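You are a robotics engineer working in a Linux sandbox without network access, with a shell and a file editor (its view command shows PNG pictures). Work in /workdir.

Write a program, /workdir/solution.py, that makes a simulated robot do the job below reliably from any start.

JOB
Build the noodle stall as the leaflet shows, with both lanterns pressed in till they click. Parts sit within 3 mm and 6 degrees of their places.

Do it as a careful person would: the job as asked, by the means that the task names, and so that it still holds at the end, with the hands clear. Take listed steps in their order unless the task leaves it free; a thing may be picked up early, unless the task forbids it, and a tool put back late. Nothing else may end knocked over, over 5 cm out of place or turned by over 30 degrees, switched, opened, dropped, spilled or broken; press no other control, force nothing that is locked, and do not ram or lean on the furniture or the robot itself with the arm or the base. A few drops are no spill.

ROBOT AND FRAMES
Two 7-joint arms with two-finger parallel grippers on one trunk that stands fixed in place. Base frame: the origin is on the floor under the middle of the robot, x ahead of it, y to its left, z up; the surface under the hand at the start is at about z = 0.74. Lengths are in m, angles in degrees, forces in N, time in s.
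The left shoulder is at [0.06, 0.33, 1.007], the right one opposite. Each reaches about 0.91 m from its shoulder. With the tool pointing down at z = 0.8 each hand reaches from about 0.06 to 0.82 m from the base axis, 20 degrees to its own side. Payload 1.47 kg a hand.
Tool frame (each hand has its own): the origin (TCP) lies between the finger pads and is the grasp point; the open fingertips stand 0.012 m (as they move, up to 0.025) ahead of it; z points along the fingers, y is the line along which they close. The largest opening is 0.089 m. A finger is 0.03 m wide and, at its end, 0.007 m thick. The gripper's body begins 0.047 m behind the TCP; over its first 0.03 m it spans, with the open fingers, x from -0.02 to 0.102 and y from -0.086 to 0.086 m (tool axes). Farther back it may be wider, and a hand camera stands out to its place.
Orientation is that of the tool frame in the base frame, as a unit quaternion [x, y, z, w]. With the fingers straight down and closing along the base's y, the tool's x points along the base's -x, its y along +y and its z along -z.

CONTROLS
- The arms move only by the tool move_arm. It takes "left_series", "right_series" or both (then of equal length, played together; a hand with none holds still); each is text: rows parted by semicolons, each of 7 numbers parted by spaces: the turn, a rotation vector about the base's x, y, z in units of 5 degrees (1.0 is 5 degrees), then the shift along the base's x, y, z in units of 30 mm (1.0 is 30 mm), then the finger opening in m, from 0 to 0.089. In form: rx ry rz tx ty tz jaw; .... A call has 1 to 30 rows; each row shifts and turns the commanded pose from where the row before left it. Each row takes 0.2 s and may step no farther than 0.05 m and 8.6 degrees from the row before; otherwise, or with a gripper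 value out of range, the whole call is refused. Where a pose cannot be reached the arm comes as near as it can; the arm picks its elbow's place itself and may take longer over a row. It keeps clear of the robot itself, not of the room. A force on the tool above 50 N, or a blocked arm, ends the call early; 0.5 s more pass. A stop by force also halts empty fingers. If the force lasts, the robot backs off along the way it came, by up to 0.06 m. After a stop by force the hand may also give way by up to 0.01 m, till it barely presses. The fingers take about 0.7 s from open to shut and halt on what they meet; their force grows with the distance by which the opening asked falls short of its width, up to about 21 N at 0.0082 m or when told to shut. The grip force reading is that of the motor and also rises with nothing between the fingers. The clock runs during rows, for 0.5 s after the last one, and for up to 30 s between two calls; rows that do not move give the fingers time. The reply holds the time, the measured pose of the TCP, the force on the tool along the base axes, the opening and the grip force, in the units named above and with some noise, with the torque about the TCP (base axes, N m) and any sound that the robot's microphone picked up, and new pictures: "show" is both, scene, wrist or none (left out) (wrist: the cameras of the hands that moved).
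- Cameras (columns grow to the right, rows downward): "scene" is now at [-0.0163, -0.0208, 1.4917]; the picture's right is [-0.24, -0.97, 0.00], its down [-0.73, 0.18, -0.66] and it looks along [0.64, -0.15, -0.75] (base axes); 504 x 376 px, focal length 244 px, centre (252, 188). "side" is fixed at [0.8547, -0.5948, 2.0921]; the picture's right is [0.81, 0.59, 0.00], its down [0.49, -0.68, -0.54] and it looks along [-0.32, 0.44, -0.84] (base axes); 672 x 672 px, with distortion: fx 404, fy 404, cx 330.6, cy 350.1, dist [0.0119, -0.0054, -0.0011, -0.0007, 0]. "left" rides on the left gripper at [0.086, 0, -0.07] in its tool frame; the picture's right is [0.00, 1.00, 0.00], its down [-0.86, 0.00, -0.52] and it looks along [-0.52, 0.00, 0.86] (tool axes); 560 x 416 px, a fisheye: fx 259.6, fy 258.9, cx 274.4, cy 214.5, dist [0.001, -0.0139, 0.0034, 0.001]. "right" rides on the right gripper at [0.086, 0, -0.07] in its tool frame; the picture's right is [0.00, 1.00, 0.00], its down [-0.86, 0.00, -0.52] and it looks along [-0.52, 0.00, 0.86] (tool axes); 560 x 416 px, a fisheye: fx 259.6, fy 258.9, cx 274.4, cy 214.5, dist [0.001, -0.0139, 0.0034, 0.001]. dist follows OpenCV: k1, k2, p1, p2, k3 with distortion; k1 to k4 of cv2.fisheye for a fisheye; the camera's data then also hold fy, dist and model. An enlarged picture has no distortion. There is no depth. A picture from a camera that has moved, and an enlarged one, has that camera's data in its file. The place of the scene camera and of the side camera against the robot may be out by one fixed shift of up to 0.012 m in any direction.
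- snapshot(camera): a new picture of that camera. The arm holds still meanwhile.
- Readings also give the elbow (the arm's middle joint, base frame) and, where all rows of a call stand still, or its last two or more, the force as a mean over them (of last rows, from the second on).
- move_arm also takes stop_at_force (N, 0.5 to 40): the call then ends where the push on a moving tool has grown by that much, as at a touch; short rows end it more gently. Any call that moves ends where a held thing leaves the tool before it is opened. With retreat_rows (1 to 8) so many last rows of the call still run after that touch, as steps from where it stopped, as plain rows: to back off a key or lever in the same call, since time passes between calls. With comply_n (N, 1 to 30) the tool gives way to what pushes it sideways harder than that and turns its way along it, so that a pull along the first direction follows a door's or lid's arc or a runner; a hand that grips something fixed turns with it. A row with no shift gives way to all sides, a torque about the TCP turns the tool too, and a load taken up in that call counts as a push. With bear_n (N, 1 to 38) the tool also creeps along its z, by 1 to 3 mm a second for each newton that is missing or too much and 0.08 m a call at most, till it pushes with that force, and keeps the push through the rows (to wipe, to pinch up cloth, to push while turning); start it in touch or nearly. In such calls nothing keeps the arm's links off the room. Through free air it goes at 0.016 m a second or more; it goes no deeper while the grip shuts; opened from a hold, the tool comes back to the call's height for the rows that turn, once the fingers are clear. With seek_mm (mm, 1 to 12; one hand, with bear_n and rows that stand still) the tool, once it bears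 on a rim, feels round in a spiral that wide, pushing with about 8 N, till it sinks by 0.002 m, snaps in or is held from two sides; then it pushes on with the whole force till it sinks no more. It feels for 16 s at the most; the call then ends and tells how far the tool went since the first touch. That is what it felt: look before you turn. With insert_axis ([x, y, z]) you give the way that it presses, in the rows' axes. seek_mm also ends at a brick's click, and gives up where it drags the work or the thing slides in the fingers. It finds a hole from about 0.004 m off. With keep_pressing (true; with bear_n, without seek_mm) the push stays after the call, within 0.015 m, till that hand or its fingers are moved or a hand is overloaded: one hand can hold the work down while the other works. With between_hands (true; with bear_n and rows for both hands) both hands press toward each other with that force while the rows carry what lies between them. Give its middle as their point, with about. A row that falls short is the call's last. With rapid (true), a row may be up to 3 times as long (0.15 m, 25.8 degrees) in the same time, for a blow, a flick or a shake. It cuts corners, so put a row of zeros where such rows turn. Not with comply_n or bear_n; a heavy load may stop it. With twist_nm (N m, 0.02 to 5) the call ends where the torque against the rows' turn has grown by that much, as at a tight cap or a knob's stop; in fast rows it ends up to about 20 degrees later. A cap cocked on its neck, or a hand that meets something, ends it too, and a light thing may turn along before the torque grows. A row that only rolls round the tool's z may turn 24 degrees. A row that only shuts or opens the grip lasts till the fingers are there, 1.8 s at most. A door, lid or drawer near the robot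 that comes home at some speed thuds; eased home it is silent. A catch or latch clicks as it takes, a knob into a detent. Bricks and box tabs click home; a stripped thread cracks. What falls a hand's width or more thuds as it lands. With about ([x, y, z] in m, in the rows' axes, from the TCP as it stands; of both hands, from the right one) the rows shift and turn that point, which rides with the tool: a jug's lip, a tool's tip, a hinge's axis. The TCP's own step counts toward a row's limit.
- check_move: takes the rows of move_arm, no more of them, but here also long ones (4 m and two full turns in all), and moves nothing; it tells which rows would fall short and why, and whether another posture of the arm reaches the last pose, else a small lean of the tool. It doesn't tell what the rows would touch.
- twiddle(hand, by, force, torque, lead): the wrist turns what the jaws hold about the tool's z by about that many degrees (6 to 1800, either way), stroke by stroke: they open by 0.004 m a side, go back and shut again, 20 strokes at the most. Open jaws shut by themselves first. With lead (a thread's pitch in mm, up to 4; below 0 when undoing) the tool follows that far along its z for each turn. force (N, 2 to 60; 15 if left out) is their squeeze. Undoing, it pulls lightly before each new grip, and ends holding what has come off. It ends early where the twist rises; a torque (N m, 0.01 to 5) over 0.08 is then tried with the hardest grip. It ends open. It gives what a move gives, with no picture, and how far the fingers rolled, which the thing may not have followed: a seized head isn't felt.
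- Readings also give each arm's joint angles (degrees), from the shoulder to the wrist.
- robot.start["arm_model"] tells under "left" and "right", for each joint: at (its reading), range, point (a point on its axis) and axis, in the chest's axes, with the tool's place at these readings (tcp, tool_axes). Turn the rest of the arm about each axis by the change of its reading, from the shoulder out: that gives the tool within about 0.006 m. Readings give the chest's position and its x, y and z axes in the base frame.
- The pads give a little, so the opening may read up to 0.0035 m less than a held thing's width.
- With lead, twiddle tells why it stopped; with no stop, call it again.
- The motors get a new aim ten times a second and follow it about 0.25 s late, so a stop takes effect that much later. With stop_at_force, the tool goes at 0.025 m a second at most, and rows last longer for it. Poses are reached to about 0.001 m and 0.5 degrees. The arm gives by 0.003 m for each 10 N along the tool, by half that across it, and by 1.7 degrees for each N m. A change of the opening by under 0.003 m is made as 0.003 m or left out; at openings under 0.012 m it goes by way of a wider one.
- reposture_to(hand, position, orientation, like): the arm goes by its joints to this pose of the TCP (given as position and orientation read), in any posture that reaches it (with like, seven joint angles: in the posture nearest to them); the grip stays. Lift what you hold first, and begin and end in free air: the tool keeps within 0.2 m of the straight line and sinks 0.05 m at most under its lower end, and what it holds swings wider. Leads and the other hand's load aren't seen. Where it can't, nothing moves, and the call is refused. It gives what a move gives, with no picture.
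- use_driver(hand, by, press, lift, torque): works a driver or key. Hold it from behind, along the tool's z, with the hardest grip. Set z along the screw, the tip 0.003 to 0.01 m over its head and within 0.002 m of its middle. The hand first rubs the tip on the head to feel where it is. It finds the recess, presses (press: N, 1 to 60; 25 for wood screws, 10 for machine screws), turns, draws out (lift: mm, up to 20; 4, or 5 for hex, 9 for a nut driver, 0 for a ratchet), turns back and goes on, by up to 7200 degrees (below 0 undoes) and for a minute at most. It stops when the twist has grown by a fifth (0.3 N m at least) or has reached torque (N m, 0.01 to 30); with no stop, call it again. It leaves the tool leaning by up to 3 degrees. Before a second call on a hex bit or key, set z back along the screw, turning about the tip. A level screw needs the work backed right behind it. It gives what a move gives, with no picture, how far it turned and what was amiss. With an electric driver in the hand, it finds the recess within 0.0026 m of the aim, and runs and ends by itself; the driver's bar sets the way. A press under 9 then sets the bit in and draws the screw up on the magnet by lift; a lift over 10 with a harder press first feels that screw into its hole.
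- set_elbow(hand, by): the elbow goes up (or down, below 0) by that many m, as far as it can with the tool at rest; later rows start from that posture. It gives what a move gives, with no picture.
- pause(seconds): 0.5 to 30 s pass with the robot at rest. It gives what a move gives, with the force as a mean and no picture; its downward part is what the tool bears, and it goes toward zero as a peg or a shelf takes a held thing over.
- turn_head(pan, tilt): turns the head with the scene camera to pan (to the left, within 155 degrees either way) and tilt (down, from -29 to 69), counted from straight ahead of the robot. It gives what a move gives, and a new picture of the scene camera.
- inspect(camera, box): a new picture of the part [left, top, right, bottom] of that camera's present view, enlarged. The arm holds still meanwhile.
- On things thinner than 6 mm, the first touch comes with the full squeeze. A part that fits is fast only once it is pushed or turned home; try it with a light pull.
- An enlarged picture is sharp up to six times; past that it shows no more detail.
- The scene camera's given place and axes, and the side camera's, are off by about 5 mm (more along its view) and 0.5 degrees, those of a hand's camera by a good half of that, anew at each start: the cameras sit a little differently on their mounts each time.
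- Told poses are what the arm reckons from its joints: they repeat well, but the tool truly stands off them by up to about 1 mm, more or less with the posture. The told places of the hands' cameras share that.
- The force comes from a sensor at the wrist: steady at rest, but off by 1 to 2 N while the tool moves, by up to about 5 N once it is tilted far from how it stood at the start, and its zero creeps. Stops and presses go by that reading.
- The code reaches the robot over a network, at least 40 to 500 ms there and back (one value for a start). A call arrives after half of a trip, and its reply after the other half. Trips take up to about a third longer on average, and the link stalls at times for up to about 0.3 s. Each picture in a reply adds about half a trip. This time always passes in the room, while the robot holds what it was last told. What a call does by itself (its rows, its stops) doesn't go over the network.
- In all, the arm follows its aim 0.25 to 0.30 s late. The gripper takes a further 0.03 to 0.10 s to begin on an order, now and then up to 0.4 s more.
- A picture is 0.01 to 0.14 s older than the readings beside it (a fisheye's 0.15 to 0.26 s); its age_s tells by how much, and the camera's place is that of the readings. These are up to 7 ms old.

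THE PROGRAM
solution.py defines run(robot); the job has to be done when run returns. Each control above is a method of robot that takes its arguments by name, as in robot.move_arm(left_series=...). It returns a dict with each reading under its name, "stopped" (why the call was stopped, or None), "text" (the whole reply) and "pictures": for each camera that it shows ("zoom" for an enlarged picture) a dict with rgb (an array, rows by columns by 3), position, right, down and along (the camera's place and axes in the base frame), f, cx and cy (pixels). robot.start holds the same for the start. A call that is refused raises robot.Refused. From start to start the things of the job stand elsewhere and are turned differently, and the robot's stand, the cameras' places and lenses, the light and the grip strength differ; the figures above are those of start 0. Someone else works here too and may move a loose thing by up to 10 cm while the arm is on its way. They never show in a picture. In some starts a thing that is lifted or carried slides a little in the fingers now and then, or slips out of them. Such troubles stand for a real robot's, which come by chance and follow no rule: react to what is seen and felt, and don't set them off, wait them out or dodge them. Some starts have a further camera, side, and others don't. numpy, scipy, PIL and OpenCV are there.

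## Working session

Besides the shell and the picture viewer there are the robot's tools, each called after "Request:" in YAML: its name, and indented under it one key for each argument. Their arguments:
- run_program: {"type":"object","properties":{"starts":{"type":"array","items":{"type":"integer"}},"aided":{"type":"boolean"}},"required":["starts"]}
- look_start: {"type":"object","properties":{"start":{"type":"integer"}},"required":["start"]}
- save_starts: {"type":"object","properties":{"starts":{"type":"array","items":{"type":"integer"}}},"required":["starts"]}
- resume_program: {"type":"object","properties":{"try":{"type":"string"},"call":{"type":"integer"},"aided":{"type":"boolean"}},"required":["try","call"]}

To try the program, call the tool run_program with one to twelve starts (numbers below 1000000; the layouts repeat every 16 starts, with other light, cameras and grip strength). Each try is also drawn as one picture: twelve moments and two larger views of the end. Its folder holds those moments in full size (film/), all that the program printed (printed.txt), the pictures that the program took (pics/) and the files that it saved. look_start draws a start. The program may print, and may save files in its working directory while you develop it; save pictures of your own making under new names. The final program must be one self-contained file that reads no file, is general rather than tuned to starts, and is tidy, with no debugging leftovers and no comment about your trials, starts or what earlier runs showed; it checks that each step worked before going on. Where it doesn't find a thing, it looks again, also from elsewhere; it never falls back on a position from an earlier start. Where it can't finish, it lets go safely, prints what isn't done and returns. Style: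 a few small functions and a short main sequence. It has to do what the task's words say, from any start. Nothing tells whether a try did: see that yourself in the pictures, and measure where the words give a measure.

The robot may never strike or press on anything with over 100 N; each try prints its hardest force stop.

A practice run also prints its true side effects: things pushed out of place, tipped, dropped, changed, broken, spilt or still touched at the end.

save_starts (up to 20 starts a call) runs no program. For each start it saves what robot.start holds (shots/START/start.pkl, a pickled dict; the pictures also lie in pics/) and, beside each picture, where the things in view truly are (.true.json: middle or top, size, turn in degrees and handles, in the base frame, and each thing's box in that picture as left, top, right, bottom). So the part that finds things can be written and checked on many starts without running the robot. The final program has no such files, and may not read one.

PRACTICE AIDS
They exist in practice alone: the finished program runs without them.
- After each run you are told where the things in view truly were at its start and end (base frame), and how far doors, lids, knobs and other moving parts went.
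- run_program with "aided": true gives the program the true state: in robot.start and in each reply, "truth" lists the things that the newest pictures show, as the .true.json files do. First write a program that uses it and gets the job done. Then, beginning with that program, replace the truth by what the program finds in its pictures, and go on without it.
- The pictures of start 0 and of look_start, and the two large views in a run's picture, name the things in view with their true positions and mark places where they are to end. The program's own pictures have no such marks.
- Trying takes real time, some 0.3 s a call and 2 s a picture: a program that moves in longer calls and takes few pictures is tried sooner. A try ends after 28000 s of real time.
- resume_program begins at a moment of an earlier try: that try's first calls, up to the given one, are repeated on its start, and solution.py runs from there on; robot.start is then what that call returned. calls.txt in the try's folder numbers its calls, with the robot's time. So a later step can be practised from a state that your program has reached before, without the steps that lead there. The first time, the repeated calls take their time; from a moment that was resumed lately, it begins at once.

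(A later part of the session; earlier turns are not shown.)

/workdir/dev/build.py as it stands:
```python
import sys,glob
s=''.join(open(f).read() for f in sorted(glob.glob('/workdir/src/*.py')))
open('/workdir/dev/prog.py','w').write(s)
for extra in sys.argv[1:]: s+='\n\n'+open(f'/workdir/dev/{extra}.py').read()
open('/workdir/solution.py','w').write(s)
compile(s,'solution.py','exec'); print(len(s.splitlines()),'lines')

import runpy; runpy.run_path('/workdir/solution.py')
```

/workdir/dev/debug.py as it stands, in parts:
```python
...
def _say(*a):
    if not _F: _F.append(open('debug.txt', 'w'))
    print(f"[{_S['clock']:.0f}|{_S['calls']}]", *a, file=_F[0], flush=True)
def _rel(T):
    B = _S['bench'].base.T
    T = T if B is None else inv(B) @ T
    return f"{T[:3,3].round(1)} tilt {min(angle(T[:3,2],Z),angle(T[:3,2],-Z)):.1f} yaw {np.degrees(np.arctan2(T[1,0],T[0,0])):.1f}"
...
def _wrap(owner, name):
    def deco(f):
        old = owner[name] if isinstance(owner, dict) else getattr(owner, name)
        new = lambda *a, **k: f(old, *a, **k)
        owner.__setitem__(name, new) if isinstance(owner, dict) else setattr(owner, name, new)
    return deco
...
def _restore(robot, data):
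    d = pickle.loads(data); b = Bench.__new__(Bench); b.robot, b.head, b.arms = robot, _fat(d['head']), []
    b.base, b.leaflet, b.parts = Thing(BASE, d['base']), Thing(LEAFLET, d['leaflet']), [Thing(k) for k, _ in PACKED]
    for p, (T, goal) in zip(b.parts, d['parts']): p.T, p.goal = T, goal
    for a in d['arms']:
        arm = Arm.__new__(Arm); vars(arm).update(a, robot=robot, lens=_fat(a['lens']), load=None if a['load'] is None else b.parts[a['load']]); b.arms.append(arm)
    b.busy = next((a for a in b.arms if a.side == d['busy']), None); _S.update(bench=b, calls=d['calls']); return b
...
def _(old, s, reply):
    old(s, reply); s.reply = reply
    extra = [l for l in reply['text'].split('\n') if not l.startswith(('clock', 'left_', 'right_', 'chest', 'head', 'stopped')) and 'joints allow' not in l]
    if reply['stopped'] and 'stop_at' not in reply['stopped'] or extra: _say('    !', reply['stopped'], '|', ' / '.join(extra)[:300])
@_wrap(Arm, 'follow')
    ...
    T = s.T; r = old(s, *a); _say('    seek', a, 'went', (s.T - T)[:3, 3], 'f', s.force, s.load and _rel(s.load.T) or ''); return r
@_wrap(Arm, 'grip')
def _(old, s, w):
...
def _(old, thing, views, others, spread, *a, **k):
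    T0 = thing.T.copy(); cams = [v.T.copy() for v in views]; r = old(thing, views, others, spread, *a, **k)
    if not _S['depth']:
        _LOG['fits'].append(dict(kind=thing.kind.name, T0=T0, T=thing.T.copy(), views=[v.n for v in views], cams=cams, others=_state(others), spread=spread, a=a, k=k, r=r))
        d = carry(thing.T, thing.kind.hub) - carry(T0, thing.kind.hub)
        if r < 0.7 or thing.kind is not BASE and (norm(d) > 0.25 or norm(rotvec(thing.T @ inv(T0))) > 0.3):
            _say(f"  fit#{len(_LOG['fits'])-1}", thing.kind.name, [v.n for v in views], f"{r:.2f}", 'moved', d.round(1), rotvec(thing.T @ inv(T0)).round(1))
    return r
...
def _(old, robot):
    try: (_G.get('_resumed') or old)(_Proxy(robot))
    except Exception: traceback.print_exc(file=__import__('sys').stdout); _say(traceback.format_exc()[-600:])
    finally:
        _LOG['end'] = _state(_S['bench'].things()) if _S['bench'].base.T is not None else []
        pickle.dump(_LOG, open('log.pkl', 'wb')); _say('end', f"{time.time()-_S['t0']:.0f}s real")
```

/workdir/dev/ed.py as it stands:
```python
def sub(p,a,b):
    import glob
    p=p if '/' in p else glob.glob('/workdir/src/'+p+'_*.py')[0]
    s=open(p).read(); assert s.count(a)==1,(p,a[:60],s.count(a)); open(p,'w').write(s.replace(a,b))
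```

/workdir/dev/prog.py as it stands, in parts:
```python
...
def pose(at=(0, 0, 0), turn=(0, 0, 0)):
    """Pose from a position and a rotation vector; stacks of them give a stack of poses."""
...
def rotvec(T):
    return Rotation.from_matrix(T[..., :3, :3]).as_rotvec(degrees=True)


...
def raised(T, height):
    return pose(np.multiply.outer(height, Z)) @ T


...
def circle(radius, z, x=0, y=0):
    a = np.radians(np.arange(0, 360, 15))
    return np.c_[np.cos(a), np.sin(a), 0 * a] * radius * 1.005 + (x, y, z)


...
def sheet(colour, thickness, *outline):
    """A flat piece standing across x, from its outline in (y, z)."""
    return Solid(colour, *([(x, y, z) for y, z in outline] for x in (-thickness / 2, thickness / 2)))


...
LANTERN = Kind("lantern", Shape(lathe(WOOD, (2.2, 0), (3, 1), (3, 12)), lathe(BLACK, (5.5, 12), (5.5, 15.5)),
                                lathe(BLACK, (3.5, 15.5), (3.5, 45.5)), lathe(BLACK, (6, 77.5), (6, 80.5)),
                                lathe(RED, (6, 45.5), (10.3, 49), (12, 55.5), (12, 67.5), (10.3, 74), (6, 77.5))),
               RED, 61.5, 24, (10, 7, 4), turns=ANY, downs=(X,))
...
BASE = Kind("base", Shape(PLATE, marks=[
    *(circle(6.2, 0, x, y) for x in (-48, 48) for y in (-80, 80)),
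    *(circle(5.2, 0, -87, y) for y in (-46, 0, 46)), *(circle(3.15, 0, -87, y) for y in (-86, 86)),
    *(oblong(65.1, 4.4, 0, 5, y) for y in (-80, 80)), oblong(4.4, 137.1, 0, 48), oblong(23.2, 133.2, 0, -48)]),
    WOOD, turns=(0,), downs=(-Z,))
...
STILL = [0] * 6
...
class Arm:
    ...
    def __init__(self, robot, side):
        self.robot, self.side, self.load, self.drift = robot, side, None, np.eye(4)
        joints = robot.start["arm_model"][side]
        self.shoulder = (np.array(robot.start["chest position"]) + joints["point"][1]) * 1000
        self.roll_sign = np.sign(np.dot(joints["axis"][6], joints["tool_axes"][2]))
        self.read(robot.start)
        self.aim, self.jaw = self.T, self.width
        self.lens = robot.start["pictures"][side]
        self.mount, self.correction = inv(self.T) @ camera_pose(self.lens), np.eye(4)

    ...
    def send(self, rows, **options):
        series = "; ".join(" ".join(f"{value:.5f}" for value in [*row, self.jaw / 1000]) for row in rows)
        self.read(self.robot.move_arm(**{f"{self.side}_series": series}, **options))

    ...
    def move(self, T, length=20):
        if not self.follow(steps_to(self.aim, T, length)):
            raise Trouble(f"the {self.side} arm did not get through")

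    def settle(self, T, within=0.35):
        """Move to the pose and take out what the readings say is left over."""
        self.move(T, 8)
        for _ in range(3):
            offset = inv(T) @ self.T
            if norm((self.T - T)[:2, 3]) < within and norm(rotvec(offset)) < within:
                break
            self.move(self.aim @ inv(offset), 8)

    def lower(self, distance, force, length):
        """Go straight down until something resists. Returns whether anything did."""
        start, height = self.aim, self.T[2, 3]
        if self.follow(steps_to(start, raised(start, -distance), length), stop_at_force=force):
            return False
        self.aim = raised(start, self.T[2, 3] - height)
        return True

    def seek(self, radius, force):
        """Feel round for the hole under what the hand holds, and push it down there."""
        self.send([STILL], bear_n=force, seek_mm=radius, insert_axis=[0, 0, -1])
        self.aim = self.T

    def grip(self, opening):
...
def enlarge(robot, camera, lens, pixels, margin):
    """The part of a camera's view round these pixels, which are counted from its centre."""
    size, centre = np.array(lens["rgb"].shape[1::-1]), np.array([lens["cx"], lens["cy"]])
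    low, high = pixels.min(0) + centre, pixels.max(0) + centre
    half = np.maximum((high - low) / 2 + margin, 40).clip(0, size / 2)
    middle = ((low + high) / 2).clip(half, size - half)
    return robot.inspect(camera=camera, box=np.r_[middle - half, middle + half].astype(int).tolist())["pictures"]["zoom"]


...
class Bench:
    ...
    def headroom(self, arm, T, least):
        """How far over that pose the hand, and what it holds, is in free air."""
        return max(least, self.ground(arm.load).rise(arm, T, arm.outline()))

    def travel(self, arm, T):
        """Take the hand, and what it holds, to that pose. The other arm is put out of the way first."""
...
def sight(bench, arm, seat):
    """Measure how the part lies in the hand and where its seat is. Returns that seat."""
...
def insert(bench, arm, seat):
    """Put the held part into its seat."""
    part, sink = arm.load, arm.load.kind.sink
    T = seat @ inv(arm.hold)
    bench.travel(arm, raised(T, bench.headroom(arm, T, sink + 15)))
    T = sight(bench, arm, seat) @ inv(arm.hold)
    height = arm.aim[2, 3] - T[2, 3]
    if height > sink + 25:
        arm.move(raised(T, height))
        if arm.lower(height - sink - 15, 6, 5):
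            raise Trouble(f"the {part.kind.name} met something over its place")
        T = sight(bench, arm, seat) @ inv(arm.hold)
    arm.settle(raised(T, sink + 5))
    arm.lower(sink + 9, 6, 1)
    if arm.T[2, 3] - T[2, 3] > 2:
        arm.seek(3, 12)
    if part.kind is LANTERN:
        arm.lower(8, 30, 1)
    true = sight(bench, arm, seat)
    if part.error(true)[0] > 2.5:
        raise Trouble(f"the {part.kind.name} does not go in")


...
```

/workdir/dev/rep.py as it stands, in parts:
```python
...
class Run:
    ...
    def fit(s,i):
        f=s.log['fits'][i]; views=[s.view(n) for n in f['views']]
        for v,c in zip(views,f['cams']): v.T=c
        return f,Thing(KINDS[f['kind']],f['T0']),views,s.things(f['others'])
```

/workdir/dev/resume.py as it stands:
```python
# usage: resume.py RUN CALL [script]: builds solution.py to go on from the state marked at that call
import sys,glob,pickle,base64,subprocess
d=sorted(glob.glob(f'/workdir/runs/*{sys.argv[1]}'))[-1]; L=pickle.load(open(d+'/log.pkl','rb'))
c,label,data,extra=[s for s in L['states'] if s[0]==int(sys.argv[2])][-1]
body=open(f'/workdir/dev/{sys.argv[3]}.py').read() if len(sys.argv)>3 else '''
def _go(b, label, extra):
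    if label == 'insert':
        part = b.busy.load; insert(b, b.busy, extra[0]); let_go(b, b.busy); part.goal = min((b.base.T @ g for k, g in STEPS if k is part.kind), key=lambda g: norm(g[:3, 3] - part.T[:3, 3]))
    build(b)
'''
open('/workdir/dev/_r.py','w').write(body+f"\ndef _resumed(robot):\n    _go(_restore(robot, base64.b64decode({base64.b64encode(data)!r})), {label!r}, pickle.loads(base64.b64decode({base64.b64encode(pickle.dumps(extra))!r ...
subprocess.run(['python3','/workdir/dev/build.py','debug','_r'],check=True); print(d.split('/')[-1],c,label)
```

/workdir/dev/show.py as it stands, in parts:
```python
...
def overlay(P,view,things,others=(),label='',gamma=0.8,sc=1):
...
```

```bash
cd /workdir && sed -n '/STEP/,$p' runs/013_start15/debug.txt | cut -c1-260 | head -120
```

```text
[132|59] STEP counter block [-48.   0. -12.] tilt 0.0 yaw 0.0
[166|61]   fit#4 counter block [20] 0.99 moved [0.5 0.2 0.7] [0.  0.2 0.2]
[176|68]     shut right 22.0 [-151.1    5.3   37. ] tilt 0.4 yaw -89.8 roll 105 f [-0.3  0.1  0.6]
[183|74]     corrected right [-0.02 -1.15  0.23] [-0.05 -0.02  0.02]
[183|74]   fit#6 counter block [21, 22] 0.96 moved [ 0.8 -0.4 -0.1] [-0.1  0.9  0. ]
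[183|74]   sight foot [-1.26 -3.08 25.47] rot [-0.09  0.82  0.14] | seat 
[190|77]     ! stopped in row 22 (right hand): the force on the tool changed by as much as was asked; the commanded pose now lies on the row's line, as far along as the tool got | 
[190|77]     lower 21.0 F6: went 16.5 hit True f [0.  0.2 0.7] [-47.4  -0.2 -12. ] tilt 0.2 yaw 0.1
[190|79]   fit#9 counter block [23, 24] 0.98 moved [-0.1  0.5 -0. ] [ 0.1  0.  -0. ]
[190|79]   sight foot [ 0.4   0.84 -0.19] rot [ 0.17 -0.11  0.06] | seat 
[196|85]   DONE counter block foot [ 0.41  0.74 -0.23] rot [-0.01  0.07  0.08]
[196|85] STEP stool [-87.   0. -12.] tilt 0.0 yaw 0.0
[206|89]   fit#13 stool [27] 0.86 moved [-1.2 -0.8 -0.6] [1.5 0.3 1.3]
[214|94]     shut right 23.9 [ 119.4 -280.5   26.9] tilt 0.5 yaw -31.6 roll 16 f [ 0.1  0.  -0.2]
[224|100]   fit#15 stool [28, 29] 0.79 moved [0.3 0.5 0.1] [-1.3 -1.1  0.4]
[224|100]   sight foot [-0.37 -0.78 33.85] rot [-1.02 -0.88  0.05] | seat 
[234|105]     ! stopped in row 21 (right hand): the force on the tool changed by as much as was asked; the commanded pose now lies on the row's line, as far along as the tool got | 
[234|105]     lower 21.0 F6: went 16.9 hit True f [ 0.2 -0.4  0.8] [-87.5  -0.  -11.9] tilt 0.1 yaw 37.2
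[234|107]   fit#18 stool [30, 31] 0.75 moved [-0.8  0.2 -0.3] [ 0.1  0.7 -0.7]
[234|107]   fit#19 stool [30, 31] 0.74 moved [0. 0. 0.] [-0.   0.  -0.5]
[234|107]   sight foot [-1.5   0.12 -0.3 ] rot [ 0.03  0.74 -0.01] | seat 
[240|113]   fit#21 stool [32, 33] 0.84 moved [0.  0.  0.1] [-0.1  0.1 -0.4]
[240|113]   DONE stool foot [-1.52  0.1  -0.23] rot [-0.07  0.8   0.06]
[240|113] STEP stool [-87.  46. -12.] tilt 0.0 yaw 0.0
[246|115]   fit#22 stool [34] 0.85 moved [-0.  -0.5  0.4] [ 0.6 -0.2  0.9]
[256|122]     shut right 23.9 [-197.7 -280.    36.8] tilt 0.3 yaw -3.4 roll 5 f [ 0.6 -0.2  0.1]
[263|126]   fit#24 stool [35, 36] 0.76 moved [-0.2  0.9  0. ] [-1.1  0.3  0.3]
[263|126]   sight foot [-1.29 -0.33 35.89] rot [-0.8  0.4  0. ] | seat 
[266|128]     lower 10.0 F6: went 10.0 hit False f [ 0.4 -0.2 -0.2] [-88.2  44.9  13.9] tilt 0.3 yaw -33.0
[266|130]   fit#27 stool [37, 38] 0.75 moved [-0.1  0.2 -0.4] [ 0.1  0.1 -0.5]
[266|130]   fit#28 stool [37, 38] 0.75 moved [0. 0. 0.] [-0.   0.  -0.4]
[266|130]   sight foot [-1.49 -0.96 25.56] rot [0.23 0.52 0.08] | seat 
[274|133]     ! stopped in row 21 (right hand): the force on the tool changed by as much as was asked; the commanded pose now lies on the row's line, as far along as the tool got | 
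[274|133]     lower 21.0 F6: went 16.5 hit True f [ 0.  -0.3  0.2] [-87.5  46.2 -11.9] tilt 0.3 yaw -33.1
[274|135]   fit#30 stool [39, 40] 0.76 moved [-0.3  0.1 -0.4] [ 0.7  0.6 -0.4]
[274|135]   fit#31 stool [39, 40] 0.77 moved [ 0. -0.  0.] [-0.   0.  -0.4]
[274|135]   sight foot [-1.05  1.07 -0.21] rot [ 0.79  0.33 -0.1 ] | seat 
[280|141]   fit#33 stool [41, 42] 0.88 moved [0.4 0.  0.3] [-0.3  0.3 -0.4]
[280|141]   DONE stool foot [-0.88  0.92  0.06] rot [ 0.52  0.67 -0.03]
[280|141] STEP stool [-87. -46. -12.] tilt 0.0 yaw 0.0
[288|145]   fit#34 stool [43] 0.86 moved [-0.1 -1.2  0.1] [0.1 0.1 1.3]
[297|150]     shut right 23.6 [   6.8 -220.8   36.8] tilt 0.2 yaw 10.5 roll -23 f [0.6 0.1 0. ]
[304|155]   fit#36 stool [44, 45] 0.73 moved [-1.1 -0.4 -0.7] [-0.6 -0.5  0.2]
[304|155]   sight foot [-2.28 -1.44 35.02] rot [-0.51 -0.36 -0.08] | seat 
[312|160]     ! stopped in row 10 (right hand): the force on the tool changed by as much as was asked; the commanded pose now lies on the row's line, as far along as the tool got | 
[312|160]     lower 21.0 F6: went 6.6 hit True f [-0.1 -0.1 -0.1] [-86.8 -46.4  -1.4] tilt 0.1 yaw 15.7
[330|161]     ! None | the right tool went since the first touch: [0.0005, -0.0006, -0.0017]
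[330|161]     seek (3, 12) went [  0.87  -0.21 -12.1 ] f [0.6 4.5 4.2] [-85.7 -46.  -13.4] tilt 0.8 yaw 15.4
[330|163]   fit#39 stool [46, 47] 0.74 moved [-0.4 -0.2  1.3] [-1.   2.7 -0.6]
[330|163]   fit#40 stool [46, 47] 0.77 moved [0. 0. 0.] [-0.   0.  -0.5]
[330|163]   sight foot [-1.14 -0.34  0.08] rot [-0.3   2.41  0.09] | seat 
[334|165]     follow failed right want [-91.4 -49.4  61.1] tilt 1.1 yaw 29.0 at [-92.5 -53.6  56.9] tilt 0.8 yaw 29.5 [-121.6, -25.4, 143.8, 114.7, 21.7, 46.6, -20.0] [ 0.   0.3 -0.3]
[334|165]   TROUBLE the right arm did not get through
[334|165] ~~~^^^^^^^^^^^^^^^^^^^
  File "solution.py", line 1180, in <lambda>
    new = lambda *a, **k: f(old, *a, **k)
                          ~^^^^^^^^^^^^^^
  File "solution.py", line 1268, in _
    old(b, kind, goal)
    ~~~^^^^^^^^^^^^^^^
  File "solution.py", line 1134, in build_in
    let_go(bench, arm)
    ~~~~~~^^^^^^^^^^^^
  File "solution.py", line 1118, in let_go
    arm.move(raised(arm.aim, 20), 4)
    ~~~~~~~~^^^^^^^^^^^^^^^^^^^^^^^^
  File "solution.py", line 636, in move
    raise Trouble(f"the {self.side} arm did not get through")
<run_path>.Trouble: the right arm did not get through

[334|165] end 289s real
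```

```bash
cd /workdir/dev && cat > fits.py <<'E'
# fits.py RUN cols i j k ...: overlays of the last view of these fits (append v for all views, z for a crop on the part)
from rep import *
r=Run(sys.argv[1]); ims=[]
for a in sys.argv[3:]:
    f,t,views,others=r.fit(int(re.sub(r'\D','',a))); t.T=f['T']
    for v in (views if 'v' in a else views[-1:]):
        im=overlay(P,v,[t]+[o for o in others if o.kind is BASE and 'b' in a],others+[t],f"{a} {f['kind']} {f['r']:.2f}",gamma=0.6)
        ims.append(im)
sheet(ims,int(sys.argv[2]),sc=float(__import__('os').environ.get('SC',1)))
E
python3 fits.py 013_start15 3 15b 18b 36b; sed -n 150,166p ../runs/013_start15/calls.txt | cut -c1-200
```

```text
150 296.8 s move_arm
151 298.9 s move_arm
152 300.2 s set_elbow
153 304.0 s move_arm
154 304.1 s inspect
155 304.3 s inspect
156 306.1 s move_arm
157 307.1 s move_arm
158 308.1 s move_arm
159 309.1 s move_arm
160 311.7 s move_arm
161 329.5 s move_arm
162 329.5 s inspect
163 329.7 s inspect
164 331.5 s move_arm
165 333.5 s move_arm
```

View /workdir/v.png

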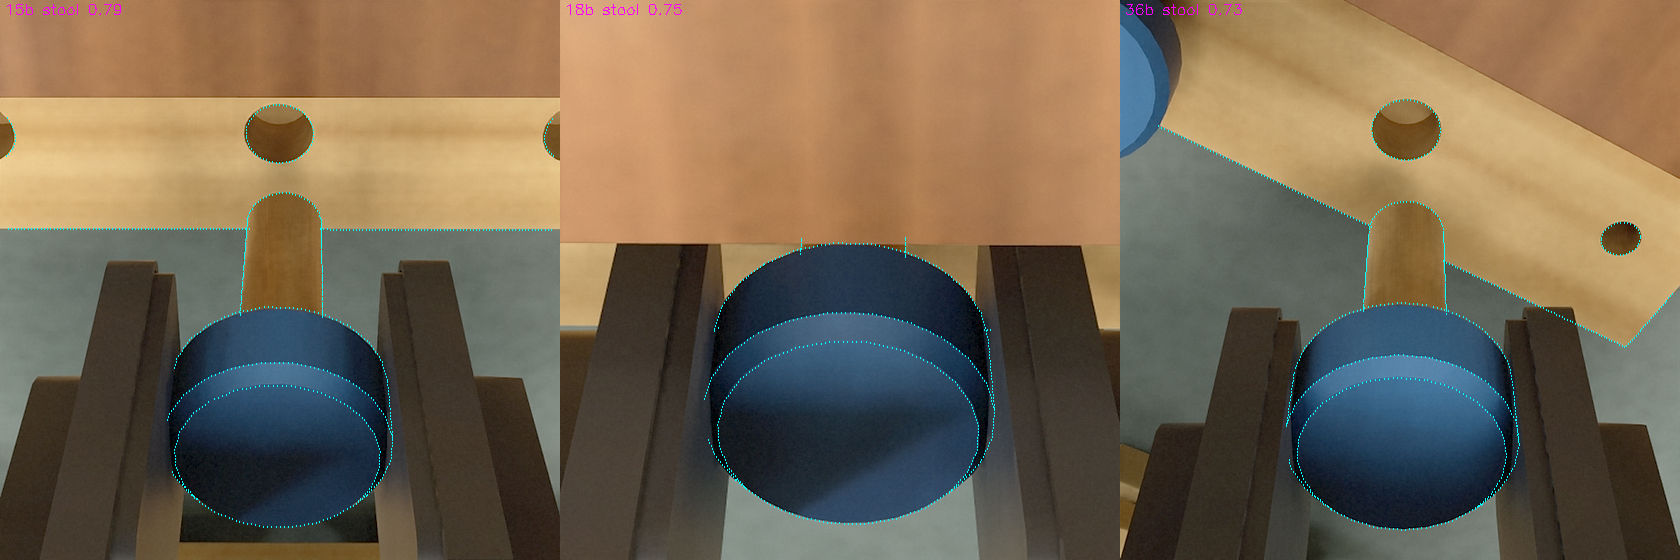

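```bash
cd /workdir/dev && python3 - <<'E'
import pickle
s=pickle.load(open('/workdir/shots/15/start.pkl','rb')); print(s['arm_model']['right']['range'],s['arm_model']['left']['range'])
L=pickle.load(open('/workdir/runs/013_start15/log.pkl','rb')); print([(c,l) for c,l,_,_ in L['states']])
E
cat > x2.py <<'E'
def _go(bench, label, extra):
    arm = bench.busy; seat = extra[0]; part = arm.load; sink = part.kind.sink
    T = seat @ inv(arm.hold)
    bench.travel(arm, raised(T, bench.headroom(arm, T, sink + 15)))
    def st(s): _say('   >>', s, 'foot', (part.T - seat)[:3, 3], 'rot', rotvec(arm.T @ inv(T)), 'f', arm.force, 'T-aim', (arm.T - arm.aim)[:3, 3])
    down = dict(insert_axis=[0, 0, -1])
    for mode, off in (('bear', (0, 1.0)), ('comply', (0, 1.0)), ('comply', (-1.0, 0)), ('lower', (0, -1.0)), ('seek', (0, 2.5)), ('seekc', (2.5, 0))):
        T = sight(bench, arm, seat) @ inv(arm.hold)
        arm.settle(pose((*off, sink + 3)) @ T); st(mode + ' start')
        try:
            if mode == 'bear': arm.send([STILL] * 8, bear_n=8, **down)
            if mode == 'comply': arm.send([STILL] * 8, bear_n=8, comply_n=1.5, **down)
            if mode == 'lower': arm.lower(sink + 9, 15, 1)
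            if mode == 'seek': arm.send([STILL], bear_n=10, seek_mm=3.5, **down)
            if mode == 'seekc': arm.send([STILL], bear_n=5, seek_mm=3.5, **down)
            st('after')
            if mode == 'seekc': arm.send([STILL] * 6, comply_n=1); st('relaxed')
        except bench.robot.Refused as e: _say('refused', e)
        arm.send([STILL] * 3); st('rest')
        sight(bench, arm, seat)
        arm.aim = arm.T; arm.send([[0, 0, 0, 0, 0, 4 / 30]] * 7 + [STILL]); arm.aim = raised(arm.aim, 28); st('lifted'); arm.aim = arm.T
E
python3 resume.py 013_start15 150 x2
```

```text
[[-175.0, 175.0], [-116.0, 118.0], [-175.0, 175.0], [-3.0, 181.0], [-175.0, 175.0], [-95.0, 178.0], [-175.0, 175.0]] [[-175.0, 175.0], [-116.0, 118.0], [-175.0, 175.0], [-3.0, 181.0], [-175.0, 175.0], [-95.0, 178.0], [-175.0, 175.0]]
[(59, 'step'), (69, 'insert'), (85, 'step'), (95, 'insert'), (113, 'step'), (123, 'insert'), (141, 'step'), (151, 'insert')]Traceback (most recent call last):
  File "/workdir/dev/resume.py", line 4, in <module>
    c,label,data,extra=[s for s in L['states'] if s[0]==int(sys.argv[2])][-1]
                       ~~~~~~~~~~~~~~~~~~~~~~~~~~~~~~~~~~~~~~~~~~~~~~~~~~^^^^
IndexError: list index out of range
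```

```bash
cd /workdir/dev && python3 resume.py 013_start15 151 x2
```

```text
1311 lines
013_start15 151 insert
```

Request:
resume_program:
  try: "013_start15"
  call: 151

```text
start 15: the program ran to its end; ended at 382 s after 65 calls; force stops 0; side effects: stall stool1 is still touched; picture: runs/014_start15/film.png
truly, at the start (base frame, m): stall post middle [0.68, -0.222, 0.817], turned -90.0 degrees; stall post middle [0.68, -0.282, 0.817], turned -90.0 degrees; stall post middle [0.68, -0.342, 0.817], turned -90.0 degrees; stall post middle [0.68, -0.402, 0.817], turned -90.0 degrees; peg stool middle [0.745, -0.337, 0.761], turned -36.0 degrees; peg stool middle [0.639, -0.276, 0.77], turned 153.0 degrees; peg stool middle [0.434, -0.338, 0.77], turned 0.0 degrees; menu wall middle [0.51, 0.243, 0.803], turned -90.0 degrees; window wall middle [0.462, 0.293, 0.788], turned -90.0 degrees; window wall middle [0.462, 0.193, 0.788], turned -90.0 degrees; counter block middle [0.474, -0.052, 0.775], turned -90.0 degrees; counter plank middle [0.415, -0.052, 0.762], turned -90.0 degrees; noodle pot middle [0.435, 0.107, 0.764], turned 122.0 degrees; gable beam middle [0.565, -0.282, 0.774], turned 0.0 degrees; gable beam middle [0.515, -0.282, 0.774], turned 0.0 degrees; shop curtain middle [0.462, -0.327, 0.77], turned -90.0 degrees
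truly, at the end (base frame, m): stall post middle [0.68, -0.222, 0.817], turned -90.0 degrees; stall post middle [0.68, -0.282, 0.817], turned -90.0 degrees; stall post middle [0.68, -0.342, 0.817], turned -90.0 degrees; stall post middle [0.68, -0.402, 0.817], turned -90.0 degrees; peg stool middle [0.536, -0.057, 0.776], turned -5.0 degrees; peg stool middle [0.536, -0.103, 0.804], turned -178.0 degrees; peg stool middle [0.536, -0.011, 0.776], turned -26.0 degrees; menu wall middle [0.51, 0.243, 0.803], turned -90.0 degrees; window wall middle [0.462, 0.293, 0.788], turned -90.0 degrees; window wall middle [0.462, 0.193, 0.788], turned -90.0 degrees; counter block middle [0.576, -0.056, 0.781], turned -90.0 degrees; counter plank middle [0.415, -0.052, 0.762], turned -90.0 degrees; noodle pot middle [0.435, 0.107, 0.764], turned 122.0 degrees; gable beam middle [0.565, -0.282, 0.774], turned 0.0 degrees; gable beam middle [0.515, -0.282, 0.774], turned 0.0 degrees; shop curtain middle [0.462, -0.327, 0.77], turned -90.0 degrees
```

```bash
cd /workdir && grep -v "fit#" runs/014_start15/debug.txt | cut -c1-230 | sed 's/the force on the tool changed.*//' | head -80
```

```text
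[304|155]   sight foot [-2.51 -1.38 35.7 ] rot [-0.57 -0.39  0.09] | seat 
[309|159]    >> bear start foot [ 0.73  1.29 15.42] rot [ 0.1  -0.21  0.  ] f [ 0.1  0.1 -0.4] T-aim [-1.11 -0.78 -0.15]
[311|160]    >> after foot [1.4  0.99 0.21] rot [ 0.1  -0.21  0.  ] f [-2.9 -1.6  9.2] T-aim [ -0.44  -1.08 -15.35]
[312|161]    >> rest foot [1.4  0.99 0.21] rot [ 0.1  -0.21  0.  ] f [-2.8 -1.6  9.2] T-aim [ -0.44  -1.08 -15.35]
[312|163]   sight foot [-1.17 -0.7  -0.07] rot [-1.5   3.03  0.04] | seat 
[315|164]    >> lifted foot [-1.8  -0.54 23.63] rot [ 0.1  -0.02  0.11] f [ 0.   0.1 -0.5] T-aim [-0.52  0.18 -4.3 ]
[315|166]   sight foot [ 0.14 -0.28 23.97] rot [-1.06  2.17  0.05] | seat 
[320|170]    >> comply start foot [-0.48  1.63 14.21] rot [0.24 0.25 0.07] f [ 0.3  0.3 -0.1] T-aim [-0.34  0.07 -0.63]
[322|171]    >> after foot [ 0.89  1.93 12.15] rot [ 0.15 -0.25 -0.05] f [-0.6 -0.5  7.4] T-aim [ 0.55  0.47 -2.74]
[323|172]    >> rest foot [ 0.89  1.93 12.15] rot [ 0.15 -0.25 -0.05] f [-0.4 -0.4  7.2] T-aim [ 0.55  0.47 -2.74]
[323|174]   sight foot [ 0.01  1.95 12.23] rot [-0.38  1.02  0.02] | seat 
[326|175]    >> lifted foot [-2.51  0.65 34.8 ] rot [ 0.22  0.27 -0.04] f [-0.1  0.1 -0.4] T-aim [-2.04 -1.39 -5.39]
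[326|177]   sight foot [-2.18  0.45 35.09] rot [-0.31  1.5  -0.02] | seat 
[330|180]    >> comply start foot [-0.85 -0.3  15.16] rot [-0.19 -0.13 -0.02] f [-0.1 -0.2 -0.3] T-aim [0.2  0.24 0.37]
[332|181]    >> after foot [0.6  0.47 0.59] rot [-0.01 -0.32 -0.02] f [-0.7 -0.6  7.9] T-aim [  1.47   0.85 -14.23]
[333|182]    >> rest foot [0.81 0.5  0.6 ] rot [ 0.02 -0.43 -0.02] f [-0.6 -0.2  7.3] T-aim [  1.57   0.85 -14.23]
[333|184]   sight foot [-0.93 -0.35 -0.26] rot [-0.81  0.87 -0.03] | seat 
[336|185]    >> lifted foot [-2.19 -0.54 22.84] rot [-0.01 -0.42 -0.02] f [ 0.1  0.  -0.3] T-aim [-1.25 -0.19 -4.9 ]
[336|187]     corrected right [ 1.09 -0.06 -0.23] [0.09 0.04 0.21]
[336|187]   sight foot [-0.09  0.22 23.34] rot [ 0.2  -0.32 -0.12] | seat 
[341|191]    >> lower start foot [-0.36 -1.23 14.28] rot [ 0.06  0.2  -0.41] f [-0.2  0.1 -0.1] T-aim [-0.23 -0.65 -0.04]
[346|192]     lower 21.0 F15: went 14.4 hit True f [-3.8 -0.7 13. ] [-85.9 -45.8 -12.1] tilt 0.3 yaw 15.6
[346|192]    >> after foot [ 1.07  0.2  -0.08] rot [ 0.27 -0.1  -0.38] f [-3.8 -0.7 13. ] T-aim [ 0.92  0.57 -0.04]
[347|193]    >> rest foot [ 1.07  0.2  -0.08] rot [ 0.27 -0.1  -0.38] f [-3.6 -0.4 12.8] T-aim [ 0.92  0.57 -0.04]
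[347|195]   sight foot [-0.65 -0.51 -0.18] rot [-1.18  1.94  0.04] | seat 
[350|196]    >> lifted foot [-2.14 -1.67 20.79] rot [-0.11  0.05 -0.37] f [ 0.1  0.  -0.2] T-aim [-1.34 -0.89 -7.  ]
[350|198]   sight foot [-0.23 -0.16 21.26] rot [ 0.38 -0.02  0.04] | seat 
[352|199]    >> seek start foot [ 0.    2.37 14.43] rot [-0.04 -0.05  0.07] f [-0.1 -0.1 -0.4] T-aim [-0.04 -0.1  -0.57]
[359|200]     ! stopped in row 1 (right hand): it sank and bears again, or is held from two sides; the commanded pose is now the measured one | the right tool went since the first touch: [-0.0034, -0.0028, -0.0126]
[359|200]    >> after foot [-1.46 -0.56 -0.11] rot [-0.57 -0.95 -0.21] f [ 0.5 -0.6  1. ] T-aim [ -2.36  -2.5  -15.17]
[360|201]    >> rest foot [-1.46 -0.56 -0.11] rot [-0.57 -0.95 -0.21] f [ 0.4 -0.5  0.2] T-aim [ -2.36  -2.5  -15.17]
[360|203]   sight foot [-0.31 -0.36  0.16] rot [ 0.13 -3.21  0.07] | seat 
[363|204]    >> lifted foot [ 0.04 -0.63 27.78] rot [-0.56 -1.09 -0.21] f [ 0.4  0.  -0.8] T-aim [ 0.25 -0.3  -0.4 ]
[363|206]   sight foot [ 0.59 -0.1  28.02] rot [ 0.55 -3.54  0.01] | seat 
[368|210]    >> seekc start foot [ 2.23 -0.23 14.8 ] rot [-0.29  0.41  0.17] f [ 0.3  0.  -0.6] T-aim [ 0.21  0.52 -0.36]
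[376|211]     ! stopped in row 1 (right hand): it sank and bears again, or is held from two sides; the commanded pose is now the measured one | the right tool went since the first touch: [-0.0033, -0.0002, -0.0122]
[376|211]    >> after foot [0.28 0.13 0.15] rot [ 0.21 -0.75  0.16] f [0.5 0.  0.3] T-aim [ -2.82   0.41 -15.16]
[378|212]    >> relaxed foot [ 0.32 -0.    0.13] rot [ 0.07 -0.68  0.16] f [ 0.3 -0.1  0.1] T-aim [ -2.72   0.41 -15.16]
[379|213]    >> rest foot [ 0.42 -0.    0.13] rot [ 0.07 -0.68  0.16] f [ 0.1 -0.2 -0.3] T-aim [ -2.62   0.41 -15.16]
[379|215]   sight foot [-0.57 -0.33 -0.13] rot [-0.5   0.21  0.05] | seat 
[382|216]    >> lifted foot [-0.91 -0.82 27.67] rot [ 0.01 -0.69  0.03] f [ 0.4  0.3 -0.8] T-aim [-0.35 -0.48 -0.2 ]
[382|216] end 208s real
```

```bash
cd /workdir/dev && cat > p.py <<'E'
from ed import sub
sub('d','''    def seek(self, radius, force):
        """Feel round for the hole under what the hand holds, and push it down there."""
        self.send([STILL], bear_n=force, seek_mm=radius, insert_axis=[0, 0, -1])
        self.aim = self.T
''','''    def relax(self):
        """Give way until nothing pushes on the tool."""
        for _ in range(3):
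            if norm(self.force - self.bias) > 1.6:
                self.send([STILL] * 6, comply_n=1)
        self.aim = self.T

    def press(self, force):
        """Push down with this force while giving way to the sides, then take the push off."""
        self.send([STILL] * 8, bear_n=force, comply_n=1.5, insert_axis=[0, 0, -1])
        self.relax()

    def seek(self, radius, force):
        """Feel round for the hole under what the hand holds, and push it down there."""
        self.send([STILL], bear_n=force, seek_mm=radius, insert_axis=[0, 0, -1])
        self.relax()
''')
sub('d','''        start, height = self.aim, self.T[2, 3]
''','''        start, height = self.aim, self.T[2, 3]
''')
sub('d','''            self.move(self.aim @ inv(offset), 8)
''','''            self.move(self.aim @ inv(offset), 8)
        self.bias = self.force
''')
sub('d','self.aim, self.jaw = self.T, self.width','self.aim, self.jaw, self.bias = self.T, self.width, self.force')
sub('d','+ margin, 40).clip','+ margin, 60).clip')
sub('a','* radius * 1.005 +','* radius +')
sub('g','''    if arm.T[2, 3] - T[2, 3] > 2:
        arm.seek(3, 12)
    if part.kind is LANTERN:
        arm.lower(8, 30, 1)
''','''    if arm.T[2, 3] - T[2, 3] > 1:
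        arm.press(7)
    if arm.T[2, 3] - T[2, 3] > sink - 2:
        arm.seek(3, 6)
    if part.kind is LANTERN:
        arm.press(25)
''')
sub('/workdir/dev/debug.py',"""@_wrap(Arm, 'grip')""","""@_wrap(Arm, 'press')
def _(old, s, *a):
    T = s.T; r = old(s, *a); _say('    press', a, 'went', (s.T - T)[:3, 3], 'f', s.force, s.load and _rel(s.load.T) or ''); return r
@_wrap(Arm, 'relax')
def _(old, s, *a):
    T, f = s.T, s.force; r = old(s, *a)
    if s.T is not T: _say('      relax from f', f, 'went', (s.T - T)[:3, 3], rotvec(s.T @ inv(T)))
@_wrap(Arm, 'grip')""")
sub('/workdir/dev/debug.py',"if reply['stopped'] and 'stop_at' not in reply['stopped'] or extra: _say('    !', reply['stopped'], '|', ' / '.join(extra)[:300])","if reply['stopped'] and 'as was asked' not in reply['stopped'] or extra: _say('    !', (reply['stopped'] or '').split('hand): ')[-1][:110], '|', ' / '.join(extra)[:200])")
sub('/workdir/dev/debug.py',"(norm(d) > 0.25 or norm(rotvec(thing.T @ inv(T0))) > 0.3)","(norm(d) > 0.6 or norm(rotvec(thing.T @ inv(T0))) > 1.2)")
sub('/workdir/dev/debug.py',"except Exception: traceback.print_exc(file=__import__('sys').stdout); _say(traceback.format_exc()[-600:])","except Trouble: pass\n    except Exception: print(traceback.format_exc()[-900:])")
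sub('/workdir/dev/debug.py',"vars(arm).update(a, robot","arm.bias = a['force']; vars(arm).update(a, robot")
E
python3 p.py && python3 resume.py 013_start15 151
```

```text
1318 lines
013_start15 151 insert
```

Request:
resume_program:
  try: "013_start15"
  call: 151

```text
start 15: the program ran to its end; ended at 361 s after 42 calls; force stops 0; side effects: stall back is still touched; picture: runs/015_start15/film.png
truly, at the start (base frame, m): stall post middle [0.68, -0.222, 0.817], turned -90.0 degrees; stall post middle [0.68, -0.282, 0.817], turned -90.0 degrees; stall post middle [0.68, -0.342, 0.817], turned -90.0 degrees; stall post middle [0.68, -0.402, 0.817], turned -90.0 degrees; peg stool middle [0.745, -0.337, 0.761], turned -36.0 degrees; peg stool middle [0.639, -0.276, 0.77], turned 153.0 degrees; peg stool middle [0.434, -0.338, 0.77], turned 0.0 degrees; menu wall middle [0.51, 0.243, 0.803], turned -90.0 degrees; window wall middle [0.462, 0.293, 0.788], turned -90.0 degrees; window wall middle [0.462, 0.193, 0.788], turned -90.0 degrees; counter block middle [0.474, -0.052, 0.775], turned -90.0 degrees; counter plank middle [0.415, -0.052, 0.762], turned -90.0 degrees; noodle pot middle [0.435, 0.107, 0.764], turned 122.0 degrees; gable beam middle [0.565, -0.282, 0.774], turned 0.0 degrees; gable beam middle [0.515, -0.282, 0.774], turned 0.0 degrees; shop curtain middle [0.462, -0.327, 0.77], turned -90.0 degrees
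truly, at the end (base frame, m): stall post middle [0.68, -0.222, 0.817], turned -90.0 degrees; stall post middle [0.68, -0.282, 0.817], turned -90.0 degrees; stall post middle [0.68, -0.342, 0.817], turned -90.0 degrees; stall post middle [0.68, -0.402, 0.817], turned -90.0 degrees; peg stool middle [0.538, -0.057, 0.776], turned -5.0 degrees; peg stool middle [0.538, -0.103, 0.776], turned 173.0 degrees; peg stool middle [0.538, -0.011, 0.776], turned -26.0 degrees; menu wall middle [0.673, -0.061, 0.819], turned -90.0 degrees; window wall middle [0.462, 0.293, 0.788], turned -90.0 degrees; window wall middle [0.462, 0.193, 0.788], turned -90.0 degrees; counter block middle [0.578, -0.056, 0.781], turned -90.0 degrees; counter plank middle [0.415, -0.052, 0.762], turned -90.0 degrees; noodle pot middle [0.435, 0.107, 0.764], turned 122.0 degrees; gable beam middle [0.565, -0.282, 0.774], turned 0.0 degrees; gable beam middle [0.515, -0.282, 0.774], turned 0.0 degrees; shop curtain middle [0.462, -0.327, 0.77], turned -90.0 degrees
```

```bash
cd /workdir && cut -c1-230 runs/015_start15/debug.txt
```

```text
[304|155]   fit#1 stool [0, 1] 0.76 moved [-0.8  0.  -0.3] [-0.8 -0.3 -0. ]
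[304|155]   sight foot [-1.7  -0.86 35.95] rot [-0.76 -0.15  0.01] | seat 
[314|160]     lower 21.0 F6: went 16.4 hit True f [0.2 0.2 0.2] [-86.6 -45.3 -11.4] tilt 0.3 yaw 16.0
[314|162]   fit#4 stool [2, 3] 0.76 moved [-0.4 -0.5 -0.3] [-0.6  0.8 -1.3]
[314|162]   fit#5 stool [2, 3] 0.77 moved [-0. -0. -0.] [-0.   0.  -1.3]
[314|162]   sight foot [-0.96 -0.41  0.08] rot [-0.37  0.62  0.  ] | seat 
[320|168]   fit#7 stool [4, 5] 0.92 moved [0.3 0.5 0.7] [0.  0.2 0. ]
[320|168] STEP menu wall [ 48.   0. -12.] tilt 0.0 yaw 0.0
[328|171]   fit#8 menu wall [6] 0.83 moved [ 0.7  2.8 -3.3] [ 0.7 -0.1 -0.2]
[338|178]     shut right 4.0 [-114.9  299.2   84.7] tilt 20.3 yaw -89.8 roll 116 f [-1.1  0.   0.2]
[347|184]     corrected right [-0.62 -1.78 -0.49] [ 0.1  -0.13 -0.08]
[347|184]   fit#10 menu wall [7, 8] 0.89 moved [-0.2  1.4  2. ] [-0.1 -0.2  0.3]
[347|184]   fit#11 menu wall [7, 8] 0.92 moved [-0.   1.4  0.2] [-0.3 -0.  -0. ]
[347|184]   sight foot [-1.34 -2.07 29.24] rot [-0.59 -0.33  0.41] | seat 
[353|187]     lower 21.0 F6: went 6.3 hit True f [-0.7 -0.4  1.2] [48.2 -0.2 -1.7] tilt 0.3 yaw -0.0
[361|191]       relax from f [-0.7  1.8  5.4] went [-0.1 -0.4 -0.4] [-0.24 -0.05 -0.17]
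[361|191]     press (7,) went [-0.2  0.9 -1.5] f [0.  0.6 5.2] [48.  -1.3 -3.3] tilt 1.4 yaw -0.2
[361|193]   fit#13 menu wall [9, 10] 0.86 moved [0.3 5.7 0.1] [ 2.9 -0.1 -0.1]
[361|193]   sight foot [-0.07 10.1   8.8 ] rot [ 1.35  0.08 -0.04] | seat 
[361|193]   TROUBLE the menu wall does not go in
[361|193] end 58s real
```

```bash
cd /workdir/dev && python3 fits.py 015_start15 3 8 11vb
```

```text
(no output)
```

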